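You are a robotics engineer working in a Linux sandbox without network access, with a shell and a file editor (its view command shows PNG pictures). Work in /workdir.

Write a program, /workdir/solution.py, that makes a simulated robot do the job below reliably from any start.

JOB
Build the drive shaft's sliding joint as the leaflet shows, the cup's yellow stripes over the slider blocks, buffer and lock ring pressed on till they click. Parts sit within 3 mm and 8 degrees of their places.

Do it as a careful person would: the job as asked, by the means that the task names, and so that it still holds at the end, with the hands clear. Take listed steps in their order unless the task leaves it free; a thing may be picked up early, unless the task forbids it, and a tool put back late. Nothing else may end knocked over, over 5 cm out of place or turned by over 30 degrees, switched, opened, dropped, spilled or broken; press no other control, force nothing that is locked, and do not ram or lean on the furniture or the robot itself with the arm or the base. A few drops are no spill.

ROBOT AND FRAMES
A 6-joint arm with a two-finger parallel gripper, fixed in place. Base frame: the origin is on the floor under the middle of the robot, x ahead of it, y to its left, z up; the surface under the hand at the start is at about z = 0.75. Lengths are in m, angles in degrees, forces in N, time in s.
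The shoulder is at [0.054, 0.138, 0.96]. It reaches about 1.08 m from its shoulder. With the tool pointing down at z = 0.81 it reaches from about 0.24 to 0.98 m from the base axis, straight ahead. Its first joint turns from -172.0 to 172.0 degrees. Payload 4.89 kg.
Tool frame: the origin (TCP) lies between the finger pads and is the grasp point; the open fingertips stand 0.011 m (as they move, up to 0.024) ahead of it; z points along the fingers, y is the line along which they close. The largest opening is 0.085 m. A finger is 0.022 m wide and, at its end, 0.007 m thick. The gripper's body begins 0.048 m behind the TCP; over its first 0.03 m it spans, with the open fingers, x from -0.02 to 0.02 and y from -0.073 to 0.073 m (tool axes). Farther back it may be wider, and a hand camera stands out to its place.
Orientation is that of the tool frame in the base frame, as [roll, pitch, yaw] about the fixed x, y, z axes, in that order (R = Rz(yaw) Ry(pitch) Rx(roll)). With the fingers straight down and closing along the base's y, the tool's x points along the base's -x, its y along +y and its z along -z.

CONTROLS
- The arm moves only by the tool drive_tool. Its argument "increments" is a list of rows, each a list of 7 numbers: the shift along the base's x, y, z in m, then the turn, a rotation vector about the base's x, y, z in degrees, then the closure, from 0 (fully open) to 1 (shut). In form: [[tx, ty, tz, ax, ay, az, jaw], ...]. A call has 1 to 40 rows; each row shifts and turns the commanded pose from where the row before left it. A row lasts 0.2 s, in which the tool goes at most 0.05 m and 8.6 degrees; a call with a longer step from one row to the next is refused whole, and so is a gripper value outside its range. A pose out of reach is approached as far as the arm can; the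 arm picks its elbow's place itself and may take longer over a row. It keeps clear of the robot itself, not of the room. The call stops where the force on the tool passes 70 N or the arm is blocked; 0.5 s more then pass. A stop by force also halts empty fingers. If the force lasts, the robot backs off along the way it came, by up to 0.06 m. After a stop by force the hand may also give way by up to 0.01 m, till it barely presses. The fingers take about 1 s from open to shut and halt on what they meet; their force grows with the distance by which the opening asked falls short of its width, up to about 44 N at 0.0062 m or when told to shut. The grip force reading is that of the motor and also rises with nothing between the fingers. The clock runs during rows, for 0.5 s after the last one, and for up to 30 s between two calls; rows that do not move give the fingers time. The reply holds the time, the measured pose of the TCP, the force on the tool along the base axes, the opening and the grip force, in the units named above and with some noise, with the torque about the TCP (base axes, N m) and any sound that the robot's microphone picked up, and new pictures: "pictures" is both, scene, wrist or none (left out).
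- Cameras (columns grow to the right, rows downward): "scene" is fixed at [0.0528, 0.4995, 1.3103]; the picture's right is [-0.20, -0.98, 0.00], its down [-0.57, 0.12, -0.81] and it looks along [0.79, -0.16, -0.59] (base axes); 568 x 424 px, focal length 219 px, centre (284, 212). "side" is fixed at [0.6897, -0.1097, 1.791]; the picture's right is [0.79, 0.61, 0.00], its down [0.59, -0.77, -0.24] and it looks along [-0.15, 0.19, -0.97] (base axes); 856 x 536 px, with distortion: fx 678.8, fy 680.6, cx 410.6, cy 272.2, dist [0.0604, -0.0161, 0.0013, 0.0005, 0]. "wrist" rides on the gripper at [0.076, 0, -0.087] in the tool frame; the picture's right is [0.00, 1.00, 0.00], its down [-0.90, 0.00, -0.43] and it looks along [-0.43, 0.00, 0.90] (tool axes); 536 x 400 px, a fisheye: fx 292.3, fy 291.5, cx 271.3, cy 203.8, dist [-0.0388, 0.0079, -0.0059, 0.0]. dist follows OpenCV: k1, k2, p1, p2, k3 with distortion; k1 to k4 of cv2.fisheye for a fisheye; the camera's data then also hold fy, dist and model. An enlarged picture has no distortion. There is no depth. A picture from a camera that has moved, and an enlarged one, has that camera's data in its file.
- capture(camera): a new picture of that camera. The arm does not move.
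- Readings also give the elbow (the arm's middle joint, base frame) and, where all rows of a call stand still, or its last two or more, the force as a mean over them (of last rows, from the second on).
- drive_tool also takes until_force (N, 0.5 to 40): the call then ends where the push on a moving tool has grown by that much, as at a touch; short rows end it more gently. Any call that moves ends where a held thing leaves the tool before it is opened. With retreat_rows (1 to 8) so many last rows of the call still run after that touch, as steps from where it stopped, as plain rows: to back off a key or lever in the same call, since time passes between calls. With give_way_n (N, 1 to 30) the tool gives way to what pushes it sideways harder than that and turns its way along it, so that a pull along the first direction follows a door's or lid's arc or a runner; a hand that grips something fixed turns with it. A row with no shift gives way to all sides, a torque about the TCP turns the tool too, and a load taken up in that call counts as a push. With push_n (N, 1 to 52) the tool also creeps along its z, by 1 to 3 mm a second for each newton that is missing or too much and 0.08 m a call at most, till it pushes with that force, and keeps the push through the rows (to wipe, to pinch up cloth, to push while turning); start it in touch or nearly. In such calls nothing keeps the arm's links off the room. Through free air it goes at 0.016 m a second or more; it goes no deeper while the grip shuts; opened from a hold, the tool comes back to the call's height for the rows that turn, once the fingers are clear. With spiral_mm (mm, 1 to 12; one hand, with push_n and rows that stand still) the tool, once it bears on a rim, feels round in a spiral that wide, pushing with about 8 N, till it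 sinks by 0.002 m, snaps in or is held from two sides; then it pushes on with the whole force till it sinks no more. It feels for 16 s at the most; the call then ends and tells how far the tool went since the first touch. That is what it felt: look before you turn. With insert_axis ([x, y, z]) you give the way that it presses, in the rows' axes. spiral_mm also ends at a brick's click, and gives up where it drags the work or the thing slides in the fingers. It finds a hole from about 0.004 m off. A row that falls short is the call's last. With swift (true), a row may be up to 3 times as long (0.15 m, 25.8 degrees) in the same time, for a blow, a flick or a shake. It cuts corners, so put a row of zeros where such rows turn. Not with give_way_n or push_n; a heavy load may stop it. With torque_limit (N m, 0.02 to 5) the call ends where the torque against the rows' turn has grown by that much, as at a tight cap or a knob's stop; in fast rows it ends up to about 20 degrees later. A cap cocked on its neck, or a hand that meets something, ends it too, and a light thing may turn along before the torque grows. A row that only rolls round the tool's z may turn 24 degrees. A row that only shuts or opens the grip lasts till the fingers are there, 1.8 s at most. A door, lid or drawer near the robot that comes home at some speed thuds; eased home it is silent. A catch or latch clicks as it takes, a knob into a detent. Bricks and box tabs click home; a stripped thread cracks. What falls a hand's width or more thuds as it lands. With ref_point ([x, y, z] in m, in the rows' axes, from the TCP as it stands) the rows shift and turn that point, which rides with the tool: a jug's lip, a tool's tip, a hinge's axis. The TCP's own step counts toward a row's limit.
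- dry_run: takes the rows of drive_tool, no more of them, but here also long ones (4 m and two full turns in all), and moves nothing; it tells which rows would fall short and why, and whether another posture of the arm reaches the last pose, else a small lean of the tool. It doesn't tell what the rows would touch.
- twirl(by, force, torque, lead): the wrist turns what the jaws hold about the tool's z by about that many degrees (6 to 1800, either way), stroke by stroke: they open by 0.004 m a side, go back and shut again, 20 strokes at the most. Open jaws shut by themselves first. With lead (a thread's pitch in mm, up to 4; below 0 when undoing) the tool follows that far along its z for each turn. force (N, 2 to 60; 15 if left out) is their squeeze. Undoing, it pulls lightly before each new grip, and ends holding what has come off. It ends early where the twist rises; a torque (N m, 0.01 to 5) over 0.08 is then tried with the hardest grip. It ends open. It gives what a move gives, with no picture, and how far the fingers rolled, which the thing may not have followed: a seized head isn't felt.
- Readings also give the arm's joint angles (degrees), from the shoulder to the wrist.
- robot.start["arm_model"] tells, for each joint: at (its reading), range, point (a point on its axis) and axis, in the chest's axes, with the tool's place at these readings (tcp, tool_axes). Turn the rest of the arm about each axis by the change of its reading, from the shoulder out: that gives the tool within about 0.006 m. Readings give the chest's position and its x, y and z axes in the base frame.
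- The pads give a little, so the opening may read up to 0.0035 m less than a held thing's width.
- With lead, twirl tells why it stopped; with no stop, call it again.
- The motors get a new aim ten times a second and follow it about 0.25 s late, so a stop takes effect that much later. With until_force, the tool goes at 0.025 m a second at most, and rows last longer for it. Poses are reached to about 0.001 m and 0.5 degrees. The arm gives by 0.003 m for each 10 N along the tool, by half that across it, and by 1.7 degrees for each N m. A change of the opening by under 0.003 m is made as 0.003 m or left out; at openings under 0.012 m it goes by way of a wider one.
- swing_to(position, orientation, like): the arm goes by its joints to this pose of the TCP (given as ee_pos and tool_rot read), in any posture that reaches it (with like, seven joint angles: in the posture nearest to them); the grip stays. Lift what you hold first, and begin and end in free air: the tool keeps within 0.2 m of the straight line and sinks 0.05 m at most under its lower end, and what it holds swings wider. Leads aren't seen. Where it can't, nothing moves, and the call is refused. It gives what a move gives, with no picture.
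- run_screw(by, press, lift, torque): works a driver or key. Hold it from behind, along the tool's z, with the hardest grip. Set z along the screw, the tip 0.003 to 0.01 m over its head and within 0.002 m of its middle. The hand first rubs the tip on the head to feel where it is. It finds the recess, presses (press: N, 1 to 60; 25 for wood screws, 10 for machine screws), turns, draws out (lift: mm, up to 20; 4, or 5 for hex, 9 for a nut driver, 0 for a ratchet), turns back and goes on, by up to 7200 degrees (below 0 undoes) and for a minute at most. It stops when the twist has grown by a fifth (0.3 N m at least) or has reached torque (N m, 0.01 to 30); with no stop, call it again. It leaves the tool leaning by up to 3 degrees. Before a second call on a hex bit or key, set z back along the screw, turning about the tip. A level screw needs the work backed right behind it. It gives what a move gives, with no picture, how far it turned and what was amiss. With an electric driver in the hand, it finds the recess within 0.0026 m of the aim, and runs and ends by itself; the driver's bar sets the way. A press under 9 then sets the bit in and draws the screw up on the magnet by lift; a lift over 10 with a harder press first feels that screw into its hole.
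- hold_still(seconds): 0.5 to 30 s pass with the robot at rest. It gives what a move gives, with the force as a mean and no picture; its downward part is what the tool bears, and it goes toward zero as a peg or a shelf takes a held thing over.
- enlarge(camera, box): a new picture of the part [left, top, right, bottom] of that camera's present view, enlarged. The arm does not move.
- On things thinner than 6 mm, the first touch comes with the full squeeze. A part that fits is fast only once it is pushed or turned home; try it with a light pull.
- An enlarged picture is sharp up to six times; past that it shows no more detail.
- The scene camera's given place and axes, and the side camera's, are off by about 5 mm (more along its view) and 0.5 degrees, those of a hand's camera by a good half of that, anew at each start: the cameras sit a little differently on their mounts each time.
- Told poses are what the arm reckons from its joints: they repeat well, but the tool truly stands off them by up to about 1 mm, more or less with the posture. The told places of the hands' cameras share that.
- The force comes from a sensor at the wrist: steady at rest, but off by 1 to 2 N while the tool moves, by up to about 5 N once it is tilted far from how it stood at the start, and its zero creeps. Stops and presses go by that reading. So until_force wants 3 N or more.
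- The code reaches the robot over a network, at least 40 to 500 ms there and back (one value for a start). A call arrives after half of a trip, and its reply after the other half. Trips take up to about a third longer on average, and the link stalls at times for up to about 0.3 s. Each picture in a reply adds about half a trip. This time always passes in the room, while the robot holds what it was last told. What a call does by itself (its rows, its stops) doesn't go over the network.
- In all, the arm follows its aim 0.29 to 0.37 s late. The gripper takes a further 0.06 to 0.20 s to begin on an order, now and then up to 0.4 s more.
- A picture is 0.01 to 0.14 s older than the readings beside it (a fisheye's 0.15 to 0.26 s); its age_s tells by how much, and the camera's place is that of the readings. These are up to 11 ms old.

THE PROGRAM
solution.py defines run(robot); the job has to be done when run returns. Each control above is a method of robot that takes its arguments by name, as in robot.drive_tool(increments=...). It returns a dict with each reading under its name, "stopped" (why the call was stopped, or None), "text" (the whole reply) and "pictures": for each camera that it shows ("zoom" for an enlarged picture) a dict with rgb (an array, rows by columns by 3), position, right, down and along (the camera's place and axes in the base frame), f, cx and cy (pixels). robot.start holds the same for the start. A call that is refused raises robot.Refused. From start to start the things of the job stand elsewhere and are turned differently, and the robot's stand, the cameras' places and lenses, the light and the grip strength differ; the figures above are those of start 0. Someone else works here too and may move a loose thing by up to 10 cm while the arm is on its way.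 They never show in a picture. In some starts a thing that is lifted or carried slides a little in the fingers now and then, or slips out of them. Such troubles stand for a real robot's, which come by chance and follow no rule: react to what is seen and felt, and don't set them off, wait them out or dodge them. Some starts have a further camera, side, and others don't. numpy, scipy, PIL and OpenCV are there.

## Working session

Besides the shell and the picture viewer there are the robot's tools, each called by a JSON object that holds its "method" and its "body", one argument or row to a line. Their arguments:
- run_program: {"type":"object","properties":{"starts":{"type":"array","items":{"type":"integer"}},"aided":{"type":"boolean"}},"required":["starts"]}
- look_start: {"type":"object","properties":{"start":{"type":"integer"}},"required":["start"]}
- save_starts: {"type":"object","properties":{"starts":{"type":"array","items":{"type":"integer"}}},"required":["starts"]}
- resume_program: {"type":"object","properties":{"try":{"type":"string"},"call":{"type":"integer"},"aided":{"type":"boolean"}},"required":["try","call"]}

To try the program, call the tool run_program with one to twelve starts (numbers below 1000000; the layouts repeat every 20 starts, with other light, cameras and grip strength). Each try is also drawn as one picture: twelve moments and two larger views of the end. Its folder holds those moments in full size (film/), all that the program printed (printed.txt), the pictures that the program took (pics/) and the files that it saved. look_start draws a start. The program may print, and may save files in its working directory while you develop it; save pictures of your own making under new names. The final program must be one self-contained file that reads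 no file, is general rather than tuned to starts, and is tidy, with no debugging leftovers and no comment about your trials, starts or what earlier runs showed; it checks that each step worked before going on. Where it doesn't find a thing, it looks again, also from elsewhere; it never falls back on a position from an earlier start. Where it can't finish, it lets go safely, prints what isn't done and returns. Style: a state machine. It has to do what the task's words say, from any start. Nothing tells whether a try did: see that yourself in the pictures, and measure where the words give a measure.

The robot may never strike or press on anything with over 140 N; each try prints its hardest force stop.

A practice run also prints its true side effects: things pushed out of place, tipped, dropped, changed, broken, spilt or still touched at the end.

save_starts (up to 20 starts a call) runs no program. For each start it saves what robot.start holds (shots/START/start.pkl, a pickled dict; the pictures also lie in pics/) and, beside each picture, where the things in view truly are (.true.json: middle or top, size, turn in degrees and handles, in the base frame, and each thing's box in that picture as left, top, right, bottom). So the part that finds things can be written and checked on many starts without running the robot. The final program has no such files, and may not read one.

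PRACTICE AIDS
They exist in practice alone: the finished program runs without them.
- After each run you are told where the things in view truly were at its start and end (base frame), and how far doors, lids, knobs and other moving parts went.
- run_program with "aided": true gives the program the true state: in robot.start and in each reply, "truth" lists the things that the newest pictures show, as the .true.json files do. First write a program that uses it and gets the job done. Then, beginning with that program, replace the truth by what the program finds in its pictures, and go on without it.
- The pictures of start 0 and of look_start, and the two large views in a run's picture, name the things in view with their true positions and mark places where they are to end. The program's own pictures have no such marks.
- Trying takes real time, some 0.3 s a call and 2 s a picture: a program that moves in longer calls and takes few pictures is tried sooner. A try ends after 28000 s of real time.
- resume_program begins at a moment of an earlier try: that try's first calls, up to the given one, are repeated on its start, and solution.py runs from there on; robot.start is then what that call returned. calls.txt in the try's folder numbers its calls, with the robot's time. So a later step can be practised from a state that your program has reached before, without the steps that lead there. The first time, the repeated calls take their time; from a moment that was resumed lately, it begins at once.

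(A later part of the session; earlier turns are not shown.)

```bash
cd /workdir && cat src/b_vision.py
```

```text
# ---------------------------------------------------------------- pictures

EDGE_WAYS, EDGE_BORDER = 12, 110


class View:
    """A picture with its camera: pinhole, or fisheye for the hand camera's whole view."""

    def __init__(self, picture, tool=None, mount=np.zeros(6)):
        self.rgb = picture["rgb"]
        self.size = np.array(self.rgb.shape[1::-1])
        self.focal = np.array([picture["f"], picture.get("fy") or picture["f"]])
        self.centre = np.array([picture["cx"], picture["cy"]])
        self.fisheye = picture["dist"] if picture.get("model") == "fisheye" else None
        axes = np.stack([picture["right"], picture["down"], picture["along"]], 1)
        self.told = Pose(picture["position"], Rotation.from_matrix(axes).as_matrix())
        self.tool = None
        if tool is not None:
            self.tool = Pose(tool.p, self.told.R @ Rotation.from_matrix(CAMERA_AXES.T).as_matrix())
            self.told.p = self.tool.out(CAMERA_AT)
        self.remount(mount)
        self.tone = cv2.GaussianBlur(16 * np.sqrt(self.rgb.astype(np.float32) + 4), (0, 0), 0.9)

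    def remount(self, mount):
        self.camera = self.told @ Pose(mount[:3], turn(mount[3:]))

    def project(self, points):
        local = self.camera.into(points)
        if self.fisheye is None:
            return self.centre + self.focal * local[..., :2] / np.maximum(local[..., 2:], 1e-3)
        radius = np.linalg.norm(local[..., :2], axis=-1, keepdims=True) + 1e-9
        angle = np.minimum(np.arctan2(radius, local[..., 2:]), 1.4)
        bent = angle * (1 + sum(k * angle ** (2 * n + 2) for n, k in enumerate(self.fisheye)))
        return self.centre + self.focal * local[..., :2] / radius * bent

    def shows(self, pixels, margin=3):
        return np.all((pixels > margin) & (pixels < self.size - 1 - margin), axis=-1)

    def sample(self, image, pixels):
        pixels = np.asarray(pixels, np.float32) - 0.5
        return cv2.remap(image, pixels[..., 0], pixels[..., 1], cv2.INTER_LINEAR,
                         borderMode=cv2.BORDER_REPLICATE)

    def pixel_size(self, point):
        return self.camera.into(point)[2] / self.focal[0]

    def edge_maps(self):
        """For each direction, how clear an edge crosses it: at half size, with an empty border."""
        dy, dx = np.gradient(cv2.GaussianBlur(self.tone, (0, 0), 1.3), axis=(0, 1))
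        total = (dx * dx + dy * dy).sum(2) + 1e-6
        maps = []
        for angle in np.arange(EDGE_WAYS) * math.pi / EDGE_WAYS:
            across = ((dx * math.cos(angle) + dy * math.sin(angle)) ** 2).sum(2)
            clear = (across / total) ** 3 * np.sqrt(across) / (np.sqrt(across) + 2.5)
            maps.append(np.pad(cv2.resize(clear, None, fx=0.5, fy=0.5, interpolation=cv2.INTER_AREA), EDGE_BORDER))
        return maps


class Eye:
    """The hand camera, with the error of its mount once that is known."""

    def __init__(self, arm):
        self.arm = arm
        self.mount = np.zeros(6)
        self.lens = arm.robot.start["pictures"]["wrist"]

    def whole(self):
        picture = self.arm.robot.capture(camera="wrist")["pictures"]["wrist"]
        return View(picture, self.arm.pose, self.mount)

    def zoom(self, point, span):
        """An enlarged picture that covers about span around the point."""
        axes = self.arm.pose.R @ CAMERA_AXES
        lens = dict(self.lens, right=axes[:, 0], down=axes[:, 1], along=axes[:, 2])
        view = View(lens, self.arm.pose, self.mount)
        half = max(42, span / 2 / np.linalg.norm(point - view.camera.p) * view.focal[0])
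        half = min(half, view.size[1] / 2 - 1)
        middle = np.clip(view.project(point), half, view.size - half)
        box = [int(k) for k in (*(middle - half), *(middle + half))]
        picture = self.arm.robot.enlarge(camera="wrist", box=box)["pictures"]["zoom"]
        return View(picture, self.arm.pose, self.mount)


def viewpoint(target, yaw, pitch, distance, above=0.0):
    """The tool pose that shows target at this distance, that angle above the picture's middle."""
    axes = hand_axes(yaw, pitch)
    sight = axes @ CAMERA_AXES @ [0, -math.sin(above), math.cos(above)]
    return Pose(target - distance * sight - axes @ CAMERA_AT, axes)


# ---------------------------------------------------------------- shapes

def curve(function, count, first=0.0, last=2 * math.pi):
    """Points along a parametric curve, with their tangents: an array [count, 2, 3]."""
    t = first + (last - first) * (np.arange(count) + 0.5) / count
    points = function(t)
    return np.stack([points, unit(function(t + 1e-4) - points)], 1)


def circle(radius, z):
    count = int(np.clip(radius / MM * 4, 28, 64))
    return curve(lambda a: np.stack([radius * np.cos(a), radius * np.sin(a), z + 0 * a], 1), count)


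def segment(a, b, count=10):
    a, b = np.array(a, float), np.array(b, float)
    return curve(lambda t: a + t[:, None] * (b - a), count, 0.06, 0.94)


class Round:
    """A turned part, z along its axis. Outlines and rims are (radius, z) in millimetres.

    flanks: the stretches of its outside, by number, whose silhouettes make good edges.
    """

    def __init__(self, outside, bore, rims, flanks=()):
        self.outside = np.array(outside, float) * MM
        self.bore = np.array(bore or [(-1, 0)], float) * MM
        self.rims = np.concatenate([circle(r * MM, z * MM) for r, z in rims])
        self.flanks = [self.outside[k:k + 2] for k in flanks]
        self.corners = np.concatenate([circle(r, z)[::2, 0] for r, z in self.outside])
        self.radius = self.outside[:, 0].max()
        self.bottom, self.top = self.outside[0, 1], self.outside[-1, 1]
        self.middle = EZ * (self.bottom + self.top) / 2
        self.span = math.hypot(2 * self.radius, self.top - self.bottom)

    def contains(self, points):
        r, z = np.hypot(points[..., 0], points[..., 1]), points[..., 2]
        skin = 0.05 * MM
        return ((z > self.bottom + skin) & (z < self.top - skin)
                & (r < np.interp(z, self.outside[:, 1], self.outside[:, 0]) - skin)
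                & (r > np.interp(z, self.bore[:, 1], self.bore[:, 0]) + skin))

    def edges(self, eye):
        found = [self.rims]
        for (r0, z0), (r1, z1) in self.flanks:
            cosine = (r0 + (r1 - r0) * (eye[2] - z0) / (z1 - z0)) / (math.hypot(eye[0], eye[1]) + 1e-9)
            for sign in (-1, 1) if abs(cosine) < 0.95 else ():
                side = level(heading(eye) + sign * math.acos(cosine))
                count = int(np.clip((z1 - z0) / MM / 1.5, 4, 20))
                found.append(segment(r0 * side + EZ * z0, r1 * side + EZ * z1, count))
        return np.concatenate(found)


class Oval:
    """A soft round part as fingers that close along its y narrow it."""

    def __init__(self, shape, narrowing):
        self.shape, self.middle, self.span = shape, shape.middle, shape.span
        self.scale = np.array([1.0, narrowing, 1.0])

    def contains(self, points):
        return self.shape.contains(points / self.scale)

    def edges(self, eye):
        return self.shape.edges(eye / self.scale) * self.scale


class Block:
    """A slider block about its middle, z along its bore."""
    half, depth, bevel, bore = 8.35 * MM, 3.9 * MM, 1.4 * MM, 5.25 * MM
    middle, span, radius = np.zeros(3), 26 * MM, 9.5 * MM

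    def __init__(self):
        found = [circle(self.bore, z) for z in (-self.depth, self.depth)]
        flat = self.half - self.bevel
        for quarter in range(4):
            side = Pose(R=turn(EZ * quarter * math.pi / 2))
            for sign in (-1, 1):
                found.append(segment(*side.out([[self.half, -flat, sign * self.depth],
                                                [self.half, flat, sign * self.depth]]), 12))
                found.append(segment(*side.out([[self.half, sign * flat, -self.depth],
                                                [self.half, sign * flat, self.depth]]), 5))
        self.lines = np.concatenate(found)
        self.corners = self.lines[:, 0]

    def contains(self, points):
        x, y, z = np.abs(np.moveaxis(points, -1, 0)) + 0.05 * MM
        return ((np.maximum(x, y) < self.half) & (x + y < 2 * self.half - self.bevel)
                & (z < self.depth) & (np.hypot(x, y) > self.bore + 0.15 * MM))

    def edges(self, eye):
        return self.lines


class Plate:
    """The fixture's red plate, by the edges that stand out against the bench."""
    half = np.array([45.0, 62.0]) * MM
    height = 7 * MM
    middle, span = np.zeros(3), 155 * MM

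    def contains(self, points):
        x, y, z = np.abs(points[..., 0]), np.abs(points[..., 1]), points[..., 2]
        return (x < 26 * MM) & (y < 32 * MM) & (z < 38 * MM)

    def edges(self, eye):
        found = []
        for across, along in ((0, 1), (1, 0)):
            for sign in (-1, 1):
                ends = np.zeros((2, 3))
                ends[:, across] = sign * (self.half[across] - 0.1 * MM)
                ends[:, along] = -self.half[along], self.half[along]
                ends[:, 2] = 1.0 * MM if sign * eye[across] > self.half[across] else self.height - 0.2 * MM
                found.append(segment(*ends, 18))
        return np.concatenate(found)


class Fingers:
    """The two fingers in the tool frame, as far as they hide things."""

    def __init__(self, opening):
        self.opening = opening

    def contains(self, points):
        x, y, z = np.abs(points[..., 0]), np.abs(points[..., 1]), points[..., 2]
        return ((x < PAD_HALF_WIDTH + 0.7 * MM) & (y > self.opening / 2 - 0.3 * MM)
                & (y < self.opening / 2 + 16 * MM) & (z < tip_reach(self.opening) + 0.7 * MM))


HOLE_HEIGHT, HOLE_RADIUS, SHAFT_RADIUS, SPIGOT_TOP = 121 * MM, 5.2 * MM, 12 * MM, 140 * MM


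class Shaft(Round):
    """The shaft in the fixture's frame, with the mouths of its cross hole."""

    def __init__(self):
        super().__init__([(18, 51), (18, 55), (12, 55.1), (12, 131), (10, 133), (5, 133.01),
                          (5, 139), (4, 140)], None, [(4, 140), (5, 139), (10, 133), (12, 131)])
        self.middle, self.span = EZ * 130 * MM, 36 * MM
        for sign in (-1, 1):
            def mouth(a):
                x = HOLE_RADIUS * np.cos(a)
                return np.stack([x, sign * np.sqrt(SHAFT_RADIUS ** 2 - x ** 2),
                                 HOLE_HEIGHT + HOLE_RADIUS * np.sin(a)], 1)
            self.rims = np.concatenate([self.rims, curve(mouth, 24)])


PLATE, SHAFT, BLOCK = Plate(), Shaft(), Block()
BOOT = Round([(16.3, 0), (16.3, 8.9), (20.4, 11.9), (18.5, 16.2), (25.3, 20.6), (21.9, 26), (29.3, 30.6),
              (26.5, 35.3), (29.7, 37.6), (29.7, 40.4), (27.9, 40.5), (27.6, 49.4)],
             [(12.7, 0), (12.7, 8), (23.2, 40.5), (26.5, 40.6), (26.7, 49.4)],
             [(27.6, 49.4), (29.7, 39), (23.2, 40.5), (12.7, 0), (16.3, 0)], [0, 1, 2, 3, 4, 5, 6, 10])
PIN = Round([(4, -20), (5, -19), (5, 19), (4, 20)], None, [(4, -20), (5, -19), (5, 19), (4, 20)], [1])
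BUFFER = Round([(9.9, 0), (9.9, 10.3), (8.4, 11.8)], [(5, 0), (5, 7), (-1, 7.01)],
               [(5, 0), (9.9, 0), (9.9, 10.3), (8.4, 11.8)], [0])
CUP = Round([(26, 0), (26, 51), (23, 54), (13, 54.01), (13, 57), (10, 57.01), (10, 69), (8, 69.5),
             (8, 78.8), (6.8, 80)], None,
            [(26, 0), (26, 51), (23, 54), (13, 57), (10, 69), (8, 78.8), (6.8, 80)], [0, 5])
BAND = Round([(30.5, 0), (30.5, 8.7)], [(29.3, 0), (29.3, 8.7)], [(30.5, 8.7), (29.3, 8.7)])
BEARING = Round([(21, 0), (21, 12)], [(10.2, 0), (10.2, 11.4), (10.8, 12)],
                [(21, 11.7), (18.85, 12), (13.1, 12), (10.8, 12)])
RING = Round([(14, 0), (14, 4)], [(8.2, 0), (8.2, 3.4), (8.8, 4)], [(13.85, 4), (8.8, 4), (14, 0)])


# ---------------------------------------------------------------- edge fitting

def visible_edges(view, shape, pose, screens=()):
    """The shape's edge samples that neither it nor the screens, (shape, pose) pairs, hide."""
    edges = shape.edges(pose.into(view.camera.p))
    points = pose.out(edges[:, 0])
    steps = np.concatenate([np.arange(0.3, 12, 0.4), np.arange(12, 110, 1.2)]) * MM
    rays = points[:, None] + unit(view.camera.p - points)[:, None] * steps[:, None]
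    shown = view.shows(view.project(points))
    for screen, where in [(shape, pose), *screens]:
        shown &= ~screen.contains(where.into(rays)).any(1)
    return edges[shown]


def outline(view, edges, pose):
    """Where the edge samples lie in the picture, and their normals there."""
    pixels = view.project(pose.out(edges[:, 0]))
    along = unit(view.project(pose.out(edges[:, 0] + 1e-4 * edges[:, 1])) - pixels)
    return pixels, along[:, ::-1] * [-1, 1]


def find_edges(view, pixels, normals, reach):
    """The picture's edge next to each sample, within reach pixels, and how clear it is (0 to 1)."""
    offsets = np.arange(-reach - 1, reach + 1.01, 0.5)
    across = pixels[:, None] + normals[:, None] * offsets[:, None]
    along = normals[:, None, ::-1] * [-1, 1]
    profile = sum(view.sample(view.tone, across + k * along) for k in (-3, -1, 1, 3)) / 4
    slope, offsets = np.linalg.norm(profile[:, 2:] - profile[:, :-2], axis=2), offsets[2:-2]
    before, here, after = slope[:, :-2], slope[:, 1:-1], slope[:, 2:]
    merit = np.sqrt(here) * (here >= before) * (here > after) * np.exp(-(offsets / reach) ** 2)
    pick = np.arange(len(pixels)), merit.argmax(1)
    a, b, c = before[pick], here[pick], after[pick]
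    clarity = np.clip((b - 2.5) / 5, 0, 1) * (merit[pick] > 0)
    offset = offsets[pick[1]] + 0.25 * (a - c) / np.minimum(a - 2 * b + c, -1e-6)
    return pixels + normals * np.where(clarity > 0, offset, 0)[:, None], clarity


def adjust(scene, count, reaches):
    """Fits count unknowns, each a priori 0 +- 1, to the edges in pictures.

    scene(x) lists (view, shape, pose, screens). Gives x and, for each entry, the share of its
    edge samples that lie on an edge of the picture.
    """
    x = np.zeros(count)
    for reach in reaches:
        targets = []
        for view, shape, pose, screens in scene(x):
            edges = visible_edges(view, shape, pose, screens)
            if len(edges) < 8:
                targets.append(None)
                continue
            pixels, normals = outline(view, edges, pose)
            targets.append((edges[:, 0], normals, *find_edges(view, pixels, normals, reach)))
        if not any(targets):
            return x, [0.0] * len(targets)

        def misses(values):
            return [((view.project(pose.out(target[0])) - target[2]) * target[1]).sum(1)
                    for (view, _, pose, _), target in zip(scene(values), targets) if target]

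        trust = np.concatenate([t[3] * min(1.0, 40 / len(t[3])) for t in targets if t])
        miss = np.concatenate(misses(x))
        slopes = np.stack([np.concatenate(misses(x + 1e-3 * e)) - miss for e in np.eye(count)], 1) / 1e-3
        change = np.zeros(count)
        for _ in range(6):
            weight = trust / (1 + ((miss + slopes @ change) / max(0.7, reach / 4)) ** 2)
            change = -np.linalg.solve(slopes.T @ (slopes * weight[:, None]) + np.eye(count),
                                      slopes.T @ (weight * miss) + x)
        x = x + change
    left = iter(misses(x))
    return x, [float(np.mean((np.abs(next(left)) < 1.5) & (t[3] > 0.2))) if t else 0.0 for t in targets]


def best_shift(view, shape, pose, screens, reach):
    """Slides the outline over the picture. Gives the best overlap and its shift in pixels."""
    edges = visible_edges(view, shape, pose, screens)
    if len(edges) < 8:
        return 0.0, np.zeros(2)
    pixels, normals = outline(view, edges[::1 + len(edges) // 130], pose)
    reach = int(min(reach / 2, EDGE_BORDER))
    ways = np.round(np.arctan2(normals[:, 1], normals[:, 0]) / math.pi * EDGE_WAYS).astype(int) % EDGE_WAYS
    corners = (pixels / 2).astype(int) + EDGE_BORDER - reach
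    size = 2 * reach + 1
    score = sum(view.edge_maps[way][row:row + size, column:column + size]
                for way, (column, row) in zip(ways, corners)) / len(ways)
    return float(score.max()), 2.0 * (np.array(np.unravel_index(score.argmax(), score.shape))[::-1] - reach)


def fit_pose(views, shape, guesses, spread, axes=np.eye(3), search=0.0, screens=()):
    """The pose that best explains the views, and the share of edges that it explains.

    spread says how far the guesses may be off: three shifts along the axes, three turns about
    them. With search, the outline is first slid that far over the first view.
    """
    spread = np.asarray(spread, float)
    view, ranked = views[0], []
    for guess in guesses:
        score = 0.0
        if search:
            middle = guess.out(shape.middle)
            score, shift = best_shift(view, shape, guess, screens, search / view.pixel_size(middle))
            ways = axes * spread[:3]
            effect = (view.project(middle + 1e-3 * ways.T) - view.project(middle)).T / 1e-3
            guess = guess.shifted(ways @ np.linalg.pinv(effect) @ shift)
        ranked.append((score, guess))
    results = []
    for _, guess in sorted(ranked, key=lambda pair: -pair[0])[:3]:
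        def moved(x):
            change = x * spread
            return guess.turned(axes @ change[3:], guess.out(shape.middle)).shifted(axes @ change[:3])
        x, shares = adjust(lambda x: [(v, shape, moved(x), screens) for v in views], 6, (7, 5, 3, 2, 2))
        results.append((moved(x), float(np.mean(shares))))
    return max(results, key=lambda result: result[1])
```

```bash
cd /workdir && cat src/c_find.py src/d_parts.py
```

```text
# ---------------------------------------------------------------- finding things by colour

def ramp(value, low, high):
    return np.clip((value - low) / (high - low), 0, 1)


def tint(rgb, usable):
    """Redness, blueness and brightness of each pixel, as logarithms, against the bench near it."""
    red, green, blue = np.moveaxis(np.log(cv2.GaussianBlur(rgb.astype(np.float32), (0, 0), 0.7) + 4), -1, 0)
    colour = np.dstack([red - green, blue - green, (red + green + blue) / 3])
    greenish = usable & (colour[..., 0] < -0.02) & (colour[..., 1] < -0.05) & (colour[..., 2] > 3.8)
    usual = np.median(colour[greenish if greenish.any() else usable], 0)
    bench = usual
    for tolerance in (0.09, 0.06, 0.05):
        off = (colour - bench) / [tolerance, 1.3 * tolerance, 7 * tolerance]
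        weight = (usable & (np.linalg.norm(off, axis=2) < 1)).astype(np.float32)[..., None]
        sums = cv2.GaussianBlur(np.dstack([colour * weight, weight]), (0, 0), 14)
        bench = (sums[..., :3] + 1e-3 * usual) / (sums[..., 3:] + 1e-3)
    return np.moveaxis(colour - bench, -1, 0).astype(np.float32)


def colour_maps(rgb, usable):
    """How much each pixel looks like each material, from 0 to 1."""
    red, blue, light = tint(rgb, usable)
    dark = ramp(-light, 0.6, 0.9)
    thing = np.maximum(ramp(np.hypot(red, 0.7 * blue), 0.05, 0.11), dark)
    ripple = np.abs(light - cv2.GaussianBlur(light, (0, 0), 2.0))
    maps = {
        "seen": 1.0,
        "bench": 1 - thing,
        "red": ramp(red, 0.3, 0.45) * ramp(blue, -0.15, -0.02),
        "orange": ramp(red, 0.35, 0.5) * ramp(-blue, -0.1, 0.0),
        "brass": np.maximum(ramp(red - blue, 0.15, 0.4), 0.6 * thing) * ramp(-red, -0.6, -0.45),
        "blue": ramp(blue - red, 0.08, 0.2) * ramp(blue, 0.1, 0.2),
        "black": dark,
        "steel": ramp(red, 0.05, 0.11) * ramp(blue - red, -0.3, -0.17) * ramp(light, -0.7, -0.45),
        "thin": cv2.dilate(ramp(ripple, 0.02, 0.08), np.ones((2, 2))),
    }
    return {name: (values * usable).astype(np.float32) for name, values in maps.items()}


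class Mark:
    """A patch of one material that gives a thing away: a disc, a ring or a bar.

    Sizes are in millimetres; the material has to end within gap of the patch.
    """

    def __init__(self, material, height, width, hole=0, length=0, gap=4):
        self.material, self.height, self.width = material, height * MM, width * MM
        self.hole, self.length, self.gap = hole * MM, length * MM, gap * MM

    def stencils(self, cell):
        """For each heading: the patch, its surroundings and the bench farther out."""
        count = int((math.hypot(self.width, self.length) / 2 + 26 * MM) / cell)
        y, x = np.mgrid[-count:count + 1, -count:count + 1] * cell
        for angle in np.arange(0, 180, 15 if self.length else 180) * DEG:
            if self.length:
                along = np.abs(x * math.cos(angle) + y * math.sin(angle)) - self.length / 2
                across = np.abs(y * math.cos(angle) - x * math.sin(angle)) - self.width / 2
                beyond = np.maximum(along, across)
            else:
                beyond = np.hypot(x, y) - self.width / 2
                if self.hole:
                    beyond = np.maximum(beyond, self.hole / 2 - np.hypot(x, y))
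            zones = beyond <= 0, np.abs(beyond - self.gap - 2.5 * MM) < 2.5 * MM, np.abs(beyond - 22 * MM) < 3 * MM
            yield angle, [(zone / zone.sum()).astype(np.float32) for zone in zones]


class Overview:
    """A whole picture of the bench, in which things are spotted by their marks."""
    cell = 2 * MM

    def __init__(self, view):
        self.view = view
        rows, columns = np.mgrid[:view.size[1], :view.size[0]]
        usable = np.ones(rows.shape, bool)
        if view.tool:
            corners = [[PAD_HALF_WIDTH, side * FULL_OPENING / 2, tip_reach(FULL_OPENING)] for side in (-1, 1)]
            (left, top), (right, _) = view.project(view.tool.out(corners))
            between = (columns > left + 14) & (columns < right - 14) & (rows < 0.9 * view.size[1])
            lit = np.hypot(columns - view.centre[0], rows - view.centre[1]) < 280
            usable = lit & (between | (rows < top - 8))
        self.maps = colour_maps(view.rgb, usable)

    def read(self, material, pixels):
        columns, rows = np.moveaxis(np.clip(pixels, 0, self.view.size - 1).astype(int), -1, 0)
        return self.maps[material][rows, columns] * self.view.shows(pixels, 1)

    def spot(self, mark, table, centre, reach, count=4):
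        """The likeliest places of the mark within reach of centre: (score, place, heading)."""
        steps = np.arange(-reach, reach, self.cell)
        grid = np.dstack([*np.meshgrid(centre[0] + steps, centre[1] + steps),
                          np.full((len(steps),) * 2, table + mark.height)])
        pixels = self.view.project(grid)
        image, bench = self.read(mark.material, pixels), self.read("bench", pixels)
        scores, angles = [], []
        for angle, (patch, around, far) in mark.stencils(self.cell):
            scores.append(cv2.filter2D(image, -1, patch) * (1 - cv2.filter2D(image, -1, around)) ** 2
                          * cv2.filter2D(bench, -1, far))
            angles.append(angle)
        score, best = np.max(scores, 0), np.argmax(scores, 0)
        found = []
        while len(found) < count and score.max() > 0.08:
            row, column = np.unravel_index(score.argmax(), score.shape)
            found.append((float(score.max()), grid[row, column], angles[best[row, column]]))
            cv2.circle(score, (int(column), int(row)), int(max(16 * MM, 0.6 * mark.width) / self.cell), 0, -1)
        return found


# ---------------------------------------------------------------- the parts and the bench

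TIP_CLEARANCE = 0.6 * MM
HOLDER_RADIUS, HOLDER_HEIGHT = 26 * MM, 12.5 * MM
LEVELS = np.array([0, 10, 20, 35, 50, 65, 80, 100, 130, 160, 200, 240, 270]) * MM


class Grasp(Pose):
    """A tool pose on a part, and the hand's pitch at which the part would then be set down."""

    def __init__(self, p, axes, release_pitch):
        super().__init__(p, axes)
        self.release_pitch = release_pitch


def plain_grasp(point, yaw, pitch, opening, tips):
    """The grasp above point with the fingertips' lowest corners at height tips."""
    axes = hand_axes(yaw, pitch)
    along = np.clip(pitch / (35 * DEG) * PAD_HALF_WIDTH, -9 * MM, 9 * MM)
    height = tips + (PAD_HALF_WIDTH - abs(along)) * abs(math.sin(pitch))
    return Grasp([point[0], point[1], height] - axes @ [along, 0, tip_reach(opening)], axes, pitch)


def lying(angle):
    """Axes with z level, pointing along this heading, and y up."""
    return np.stack([level(angle + math.pi / 2), EZ, level(angle)], 1)


class Part:
    """A round part that stands on the bench as it will sit on the shaft. Sizes in millimetres.

    tips: how far above its foot the fingertips grip it. stand: the height of its holder, if any.
    falls: the tilts at which it may lie after a fall. waist: where along its axis it is then gripped.
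    """
    attitude = 0.0

    def __init__(self, name, shape, mark, width, tips, squeeze=10, stand=0, pitches=(0, 18, 32),
                 soft=False, falls=(14,), waist=0):
        self.name, self.shape, self.mark, self.soft = name, shape, mark, soft
        self.width, self.tips, self.squeeze = width * MM, tips * MM, squeeze * MM
        self.stand, self.waist = stand * MM, waist * MM
        self.pitches, self.falls = np.array(pitches) * DEG, np.array(falls) * DEG
        self.pose = self.holder = None
        self.fallen = False

    @property
    def middle(self):
        return self.pose.out(self.shape.middle)

    @property
    def corners(self):
        return self.pose.out(self.shape.corners)

    @property
    def askew(self):
        """How far it is tilted from the attitude in which it is taken to be fitted."""
        return abs(angle_between(self.pose.R[:, 2], EZ) - self.attitude)

    def resting(self, place, floor, tilt):
        """Its poses with this tilt, its middle over place, on a floor at that height."""
        if math.sin(tilt) > 0.01:
            angles = np.arange(0, 180 if tilt == self.attitude else 360, 12)
        else:
            angles = [0] if isinstance(self.shape, Round) else np.arange(0, 90, 12)
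        poses = []
        for angle in angles:
            axes = turn(EZ * angle * DEG) @ turn(EY * tilt)
            height = floor - (self.shape.corners @ axes[2]).min()
            poses.append(Pose([*(place - axes @ self.shape.middle)[:2], height], axes))
        return poses

    def seen(self, view, pose):
        self.pose = pose

    def yaws(self):
        return np.arange(0, 360, 10) * DEG

    def grasps(self):
        """The grasps from which it can be fitted or, if it leans or has fallen over, put right."""
        axis = self.pose.R[:, 2]
        if self.askew > 50 * DEG:
            undersides = [heading(-axis)] if self.askew < 120 * DEG else np.arange(0, 360, 30) * DEG
            return self.righting_grasps(undersides)
        point, yaws = self.pose.p, self.yaws()
        if self.askew > 6 * DEG:
            point, yaws = point + 7 * MM * level(heading(axis)), heading(axis) + np.array([0, math.pi])
        return [plain_grasp(point, yaw, pitch, self.width, point[2] + self.tips)
                for pitch in self.pitches for yaw in yaws]

    def righting_grasps(self, undersides):
        """Grasps after which a swing of the hand brings the side that has this heading down.

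        The fingers go as deep as they can while they stay off the bench before and after the swing.
        """
        swing = min(self.askew, 90 * DEG)
        waist, grasps = self.pose.out(EZ * self.waist), []
        pitches = np.array([30 * DEG, 30 * DEG - swing])
        for underside in undersides:
            downs = np.array([-EZ, level(underside) * math.sin(swing) - EZ * math.cos(swing)])
            rooms = ((self.corners - waist) @ downs.T).max(0) - TIP_CLEARANCE
            for yaw, (first, second) in [(underside, pitches), (underside + math.pi, pitches[::-1])]:
                sines, cosines = np.sin([first, second]), np.cos([first, second])
                depths = np.minimum(12 * MM * cosines, rooms - PAD_HALF_WIDTH * np.abs(sines))
                along, deep = np.linalg.solve(np.stack([sines, cosines], 1), depths)
                axes = hand_axes(yaw, first)
                grasps.append(Grasp(waist + axes @ [along, 0, deep - tip_reach(self.width)], axes, second))
        return grasps

    def centred(self, tool, axes):
        """Its pose in the tool frame, with these axes, once the fingers have shut and centred it."""
        held = tool.inverse() @ Pose(self.pose.p, axes)
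        held.p[1] -= held.out(self.shape.middle)[1]
        return held

    def in_fingers(self, tool):
        return self.centred(tool, turn(EZ * hand_yaw(tool.R)))

    def gripped_shape(self, opening):
        return Oval(self.shape, min(1.0, opening / self.width)) if self.soft else self.shape


class Cup(Part):
    """The cup; its x axis runs through the yellow stripes."""

    @staticmethod
    def stripe(view, pose):
        """The angle about the cup's axis at which a stripe shows, or None."""
        angles = np.arange(0, 360, 0.5) * DEG
        normals = np.stack([np.cos(angles), np.sin(angles), 0 * angles], 1)
        points = normals[:, None] * CUP.radius + np.linspace(20, 38, 8)[:, None] * MM * EZ
        facing = (unit(pose.into(view.camera.p) - points) * normals[:, None]).sum(2) > 0.08
        red, green, blue = np.moveaxis(view.sample(view.rgb, view.project(pose.out(points))) + 1.0, -1, 0)
        yellow = (np.minimum(red, 1.2 * green) - blue) / (red + green + blue + 30) > 0.17
        striped = (yellow & facing).mean(1) > 0.6
        return np.angle(np.exp(2j * angles[striped]).sum()) / 2 if striped.sum() > 14 else None

    def seen(self, view, pose):
        angle = self.stripe(view, pose)
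        if angle is None:
            angle = heading(pose.into(view.camera.p)) + math.pi / 2
        self.pose = pose @ Pose(R=turn(EZ * angle))

    def yaws(self):
        return heading(self.pose.R[:, 0]) + (np.arange(-20, 21, 10) + [[0], [180]]).ravel() * DEG

    def in_fingers(self, tool):
        return self.centred(tool, self.pose.R)


class Lying(Part):
    """A part that is gripped with its axis level, sticking out ahead of the fingers' middle."""
    attitude = math.pi / 2

    def __init__(self, *details, ahead, **more):
        super().__init__(*details, **more)
        self.ahead = ahead * MM

    def grasps(self):
        if self.askew > 50 * DEG:
            return self.righting_grasps(heading(self.pose.R[:, 0]) + np.arange(4) * math.pi / 2)
        grasps = []
        for way in (self.pose.R[:, 2], -self.pose.R[:, 2]):
            end = self.pose.p - way * max(0.0, self.ahead - 8 * MM)
            tips = end[2] - self.width / 2 + self.tips
            grasps.append(plain_grasp(self.pose.p - way * self.ahead, heading(way), 0, self.width, tips))
        return grasps

    def in_fingers(self, tool):
        return self.centred(tool, tool.R @ TOOL_DOWN.T @ lying(0))


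def hand_points(opening):
    """Points on the outside of the fingers, the gripper and the camera, in the tool frame."""
    tip, half, points = tip_reach(opening), opening / 2, []
    for z, x, y in [(tip, 11, half), (tip, 11, half + 7 * MM), (tip - 12 * MM, 11, half + 9 * MM),
                    (tip - 20 * MM, 14, half + 16 * MM), (tip - 40 * MM, 20, half + 26 * MM),
                    (tip - 55 * MM, 20, min(half + 48 * MM, 73 * MM))]:
        points += [[along, side * y, z] for along in np.linspace(-x, x, 5) * MM for side in (-1, 1)]
    for z, radius, x in [(-78, 45, 0), (-150, 55, 0), (-70, 26, 76), (-95, 30, 76)]:
        points += [(radius * level(angle) + [x, 0, z]) * MM for angle in np.arange(0, 360, 20) * DEG]
    return np.array(points)


class Bench:
    """A map of how high things stand on the bench."""
    cell, reach = 3 * MM, 0.66

    def __init__(self, fixture, parts):
        self.fixture, self.parts, self.table = fixture, parts, fixture.p[2]
        self.corner = fixture.p[:2] - self.reach
        steps = np.arange(0, 2 * self.reach, self.cell)
        self.grid = np.dstack([*np.meshgrid(*(self.corner[:, None] + steps)), np.full((len(steps),) * 2, self.table)])
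        self.others = np.zeros(self.grid.shape[:2], np.float32)
        self.from_edge = np.ones_like(self.others)
        self.shaft_top = SPIGOT_TOP

    def carve(self, overviews):
        """A place is free from the height at which some picture shows bare bench behind it."""
        def shown(material, points):
            return np.max([o.read(material, o.view.project(points)) for o in overviews], 0) > 0.6

        self.others[:] = 0
        taken = shown("seen", self.grid)
        for low, high in zip(LEVELS, LEVELS[1:]):
            taken[taken] = ~shown("bench", self.grid[taken] + EZ * low)
            self.others[taken] = high
        local = np.abs(self.fixture.into(self.grid))
        self.others[(local[..., :2] < PLATE.half + 8 * MM).all(2)] = 0
        self.others[(local[..., :2] < PLATE.half).all(2)] = 13 * MM
        self.others[(local[..., :2] < [40 * MM, 34 * MM]).all(2)] = 42 * MM

        bare = cv2.morphologyEx(shown("bench", self.grid).astype(np.uint8), cv2.MORPH_OPEN, np.ones((9, 9)))
        top = max(cv2.findContours(bare, cv2.RETR_EXTERNAL, cv2.CHAIN_APPROX_SIMPLE)[0], key=cv2.contourArea)
        self.from_edge = self.room(cv2.fillConvexPoly(0 * bare, cv2.convexHull(top), 1))
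        self.others[(self.from_edge == 0) & (self.distance(np.zeros(2)) > 0.5)] = 0.5

    def room(self, free):
        """How far it is from each cell to the nearest that is not free."""
        return cv2.distanceTransform(free.astype(np.uint8), cv2.DIST_L2, 5) * self.cell

    def distance(self, point):
        return np.linalg.norm(self.grid[..., :2] - point[:2], axis=2)

    def at(self, values, points):
        cells = np.clip(np.round((points[..., :2] - self.corner) / self.cell), 0, len(values) - 1).astype(int)
        return values[cells[..., 1], cells[..., 0]]

    def account_for(self, part):
        """Takes a part that has been recognised, and its holder, out of the other things."""
        reach = 0.6 * part.shape.span + 6 * MM
        if not part.fallen and part.corners[:, 2].min() > self.table + 6 * MM:
            part.holder, reach = part.middle, 40 * MM
        self.others[(self.distance(part.middle) < reach) & (self.distance(self.fixture.p) > 60 * MM)] = 0

    def heights(self, without=None):
        """The map with all known things on it, but for one part and the holder that it lies in."""
        heights = self.others.copy()
        heights[self.distance(self.fixture.p) < 33 * MM] = self.shaft_top
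        for part in self.parts:
            if part.holder is not None and (part is not without or part.fallen):
                heights = np.maximum(heights, HOLDER_HEIGHT * (self.distance(part.holder) < HOLDER_RADIUS))
            if part.pose is not None and part is not without:
                cells = np.round((part.corners[:, :2] - self.corner) / self.cell).astype(np.int32)
                patch = cv2.fillConvexPoly(0 * heights, cv2.convexHull(cells), part.corners[:, 2].max() - self.table)
                heights = np.maximum(heights, patch)
        return heights.astype(np.float32)

    def widen(self, heights, margin):
        size = 2 * round(margin / self.cell) + 1
        wide = cv2.dilate(heights, cv2.getStructuringElement(cv2.MORPH_ELLIPSE, (size, size)))
        return wide + margin * (wide > 0)

    def depths(self, heights, points):
        """How far each point reaches down into the things on the map."""
        return self.table + self.at(heights, points) - points[:, 2]

    def clash(self, heights, points):
        return float(np.clip(self.depths(heights, points), 0, 20 * MM).sum())

    def bare_around(self, part, place, radius):
        return not self.heights(without=part)[self.distance(place) < radius].any()

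    def free_spots(self, near, radius):
        """Places with the bench bare for this radius, well in from its edge, the nearest first."""
        free = (self.room(self.heights() == 0) > radius) & (self.from_edge > 0.16)
        spots = self.grid[::8, ::8][free[::8, ::8]]
        return spots[np.argsort(np.linalg.norm((spots - near)[:, :2], axis=1))]
```

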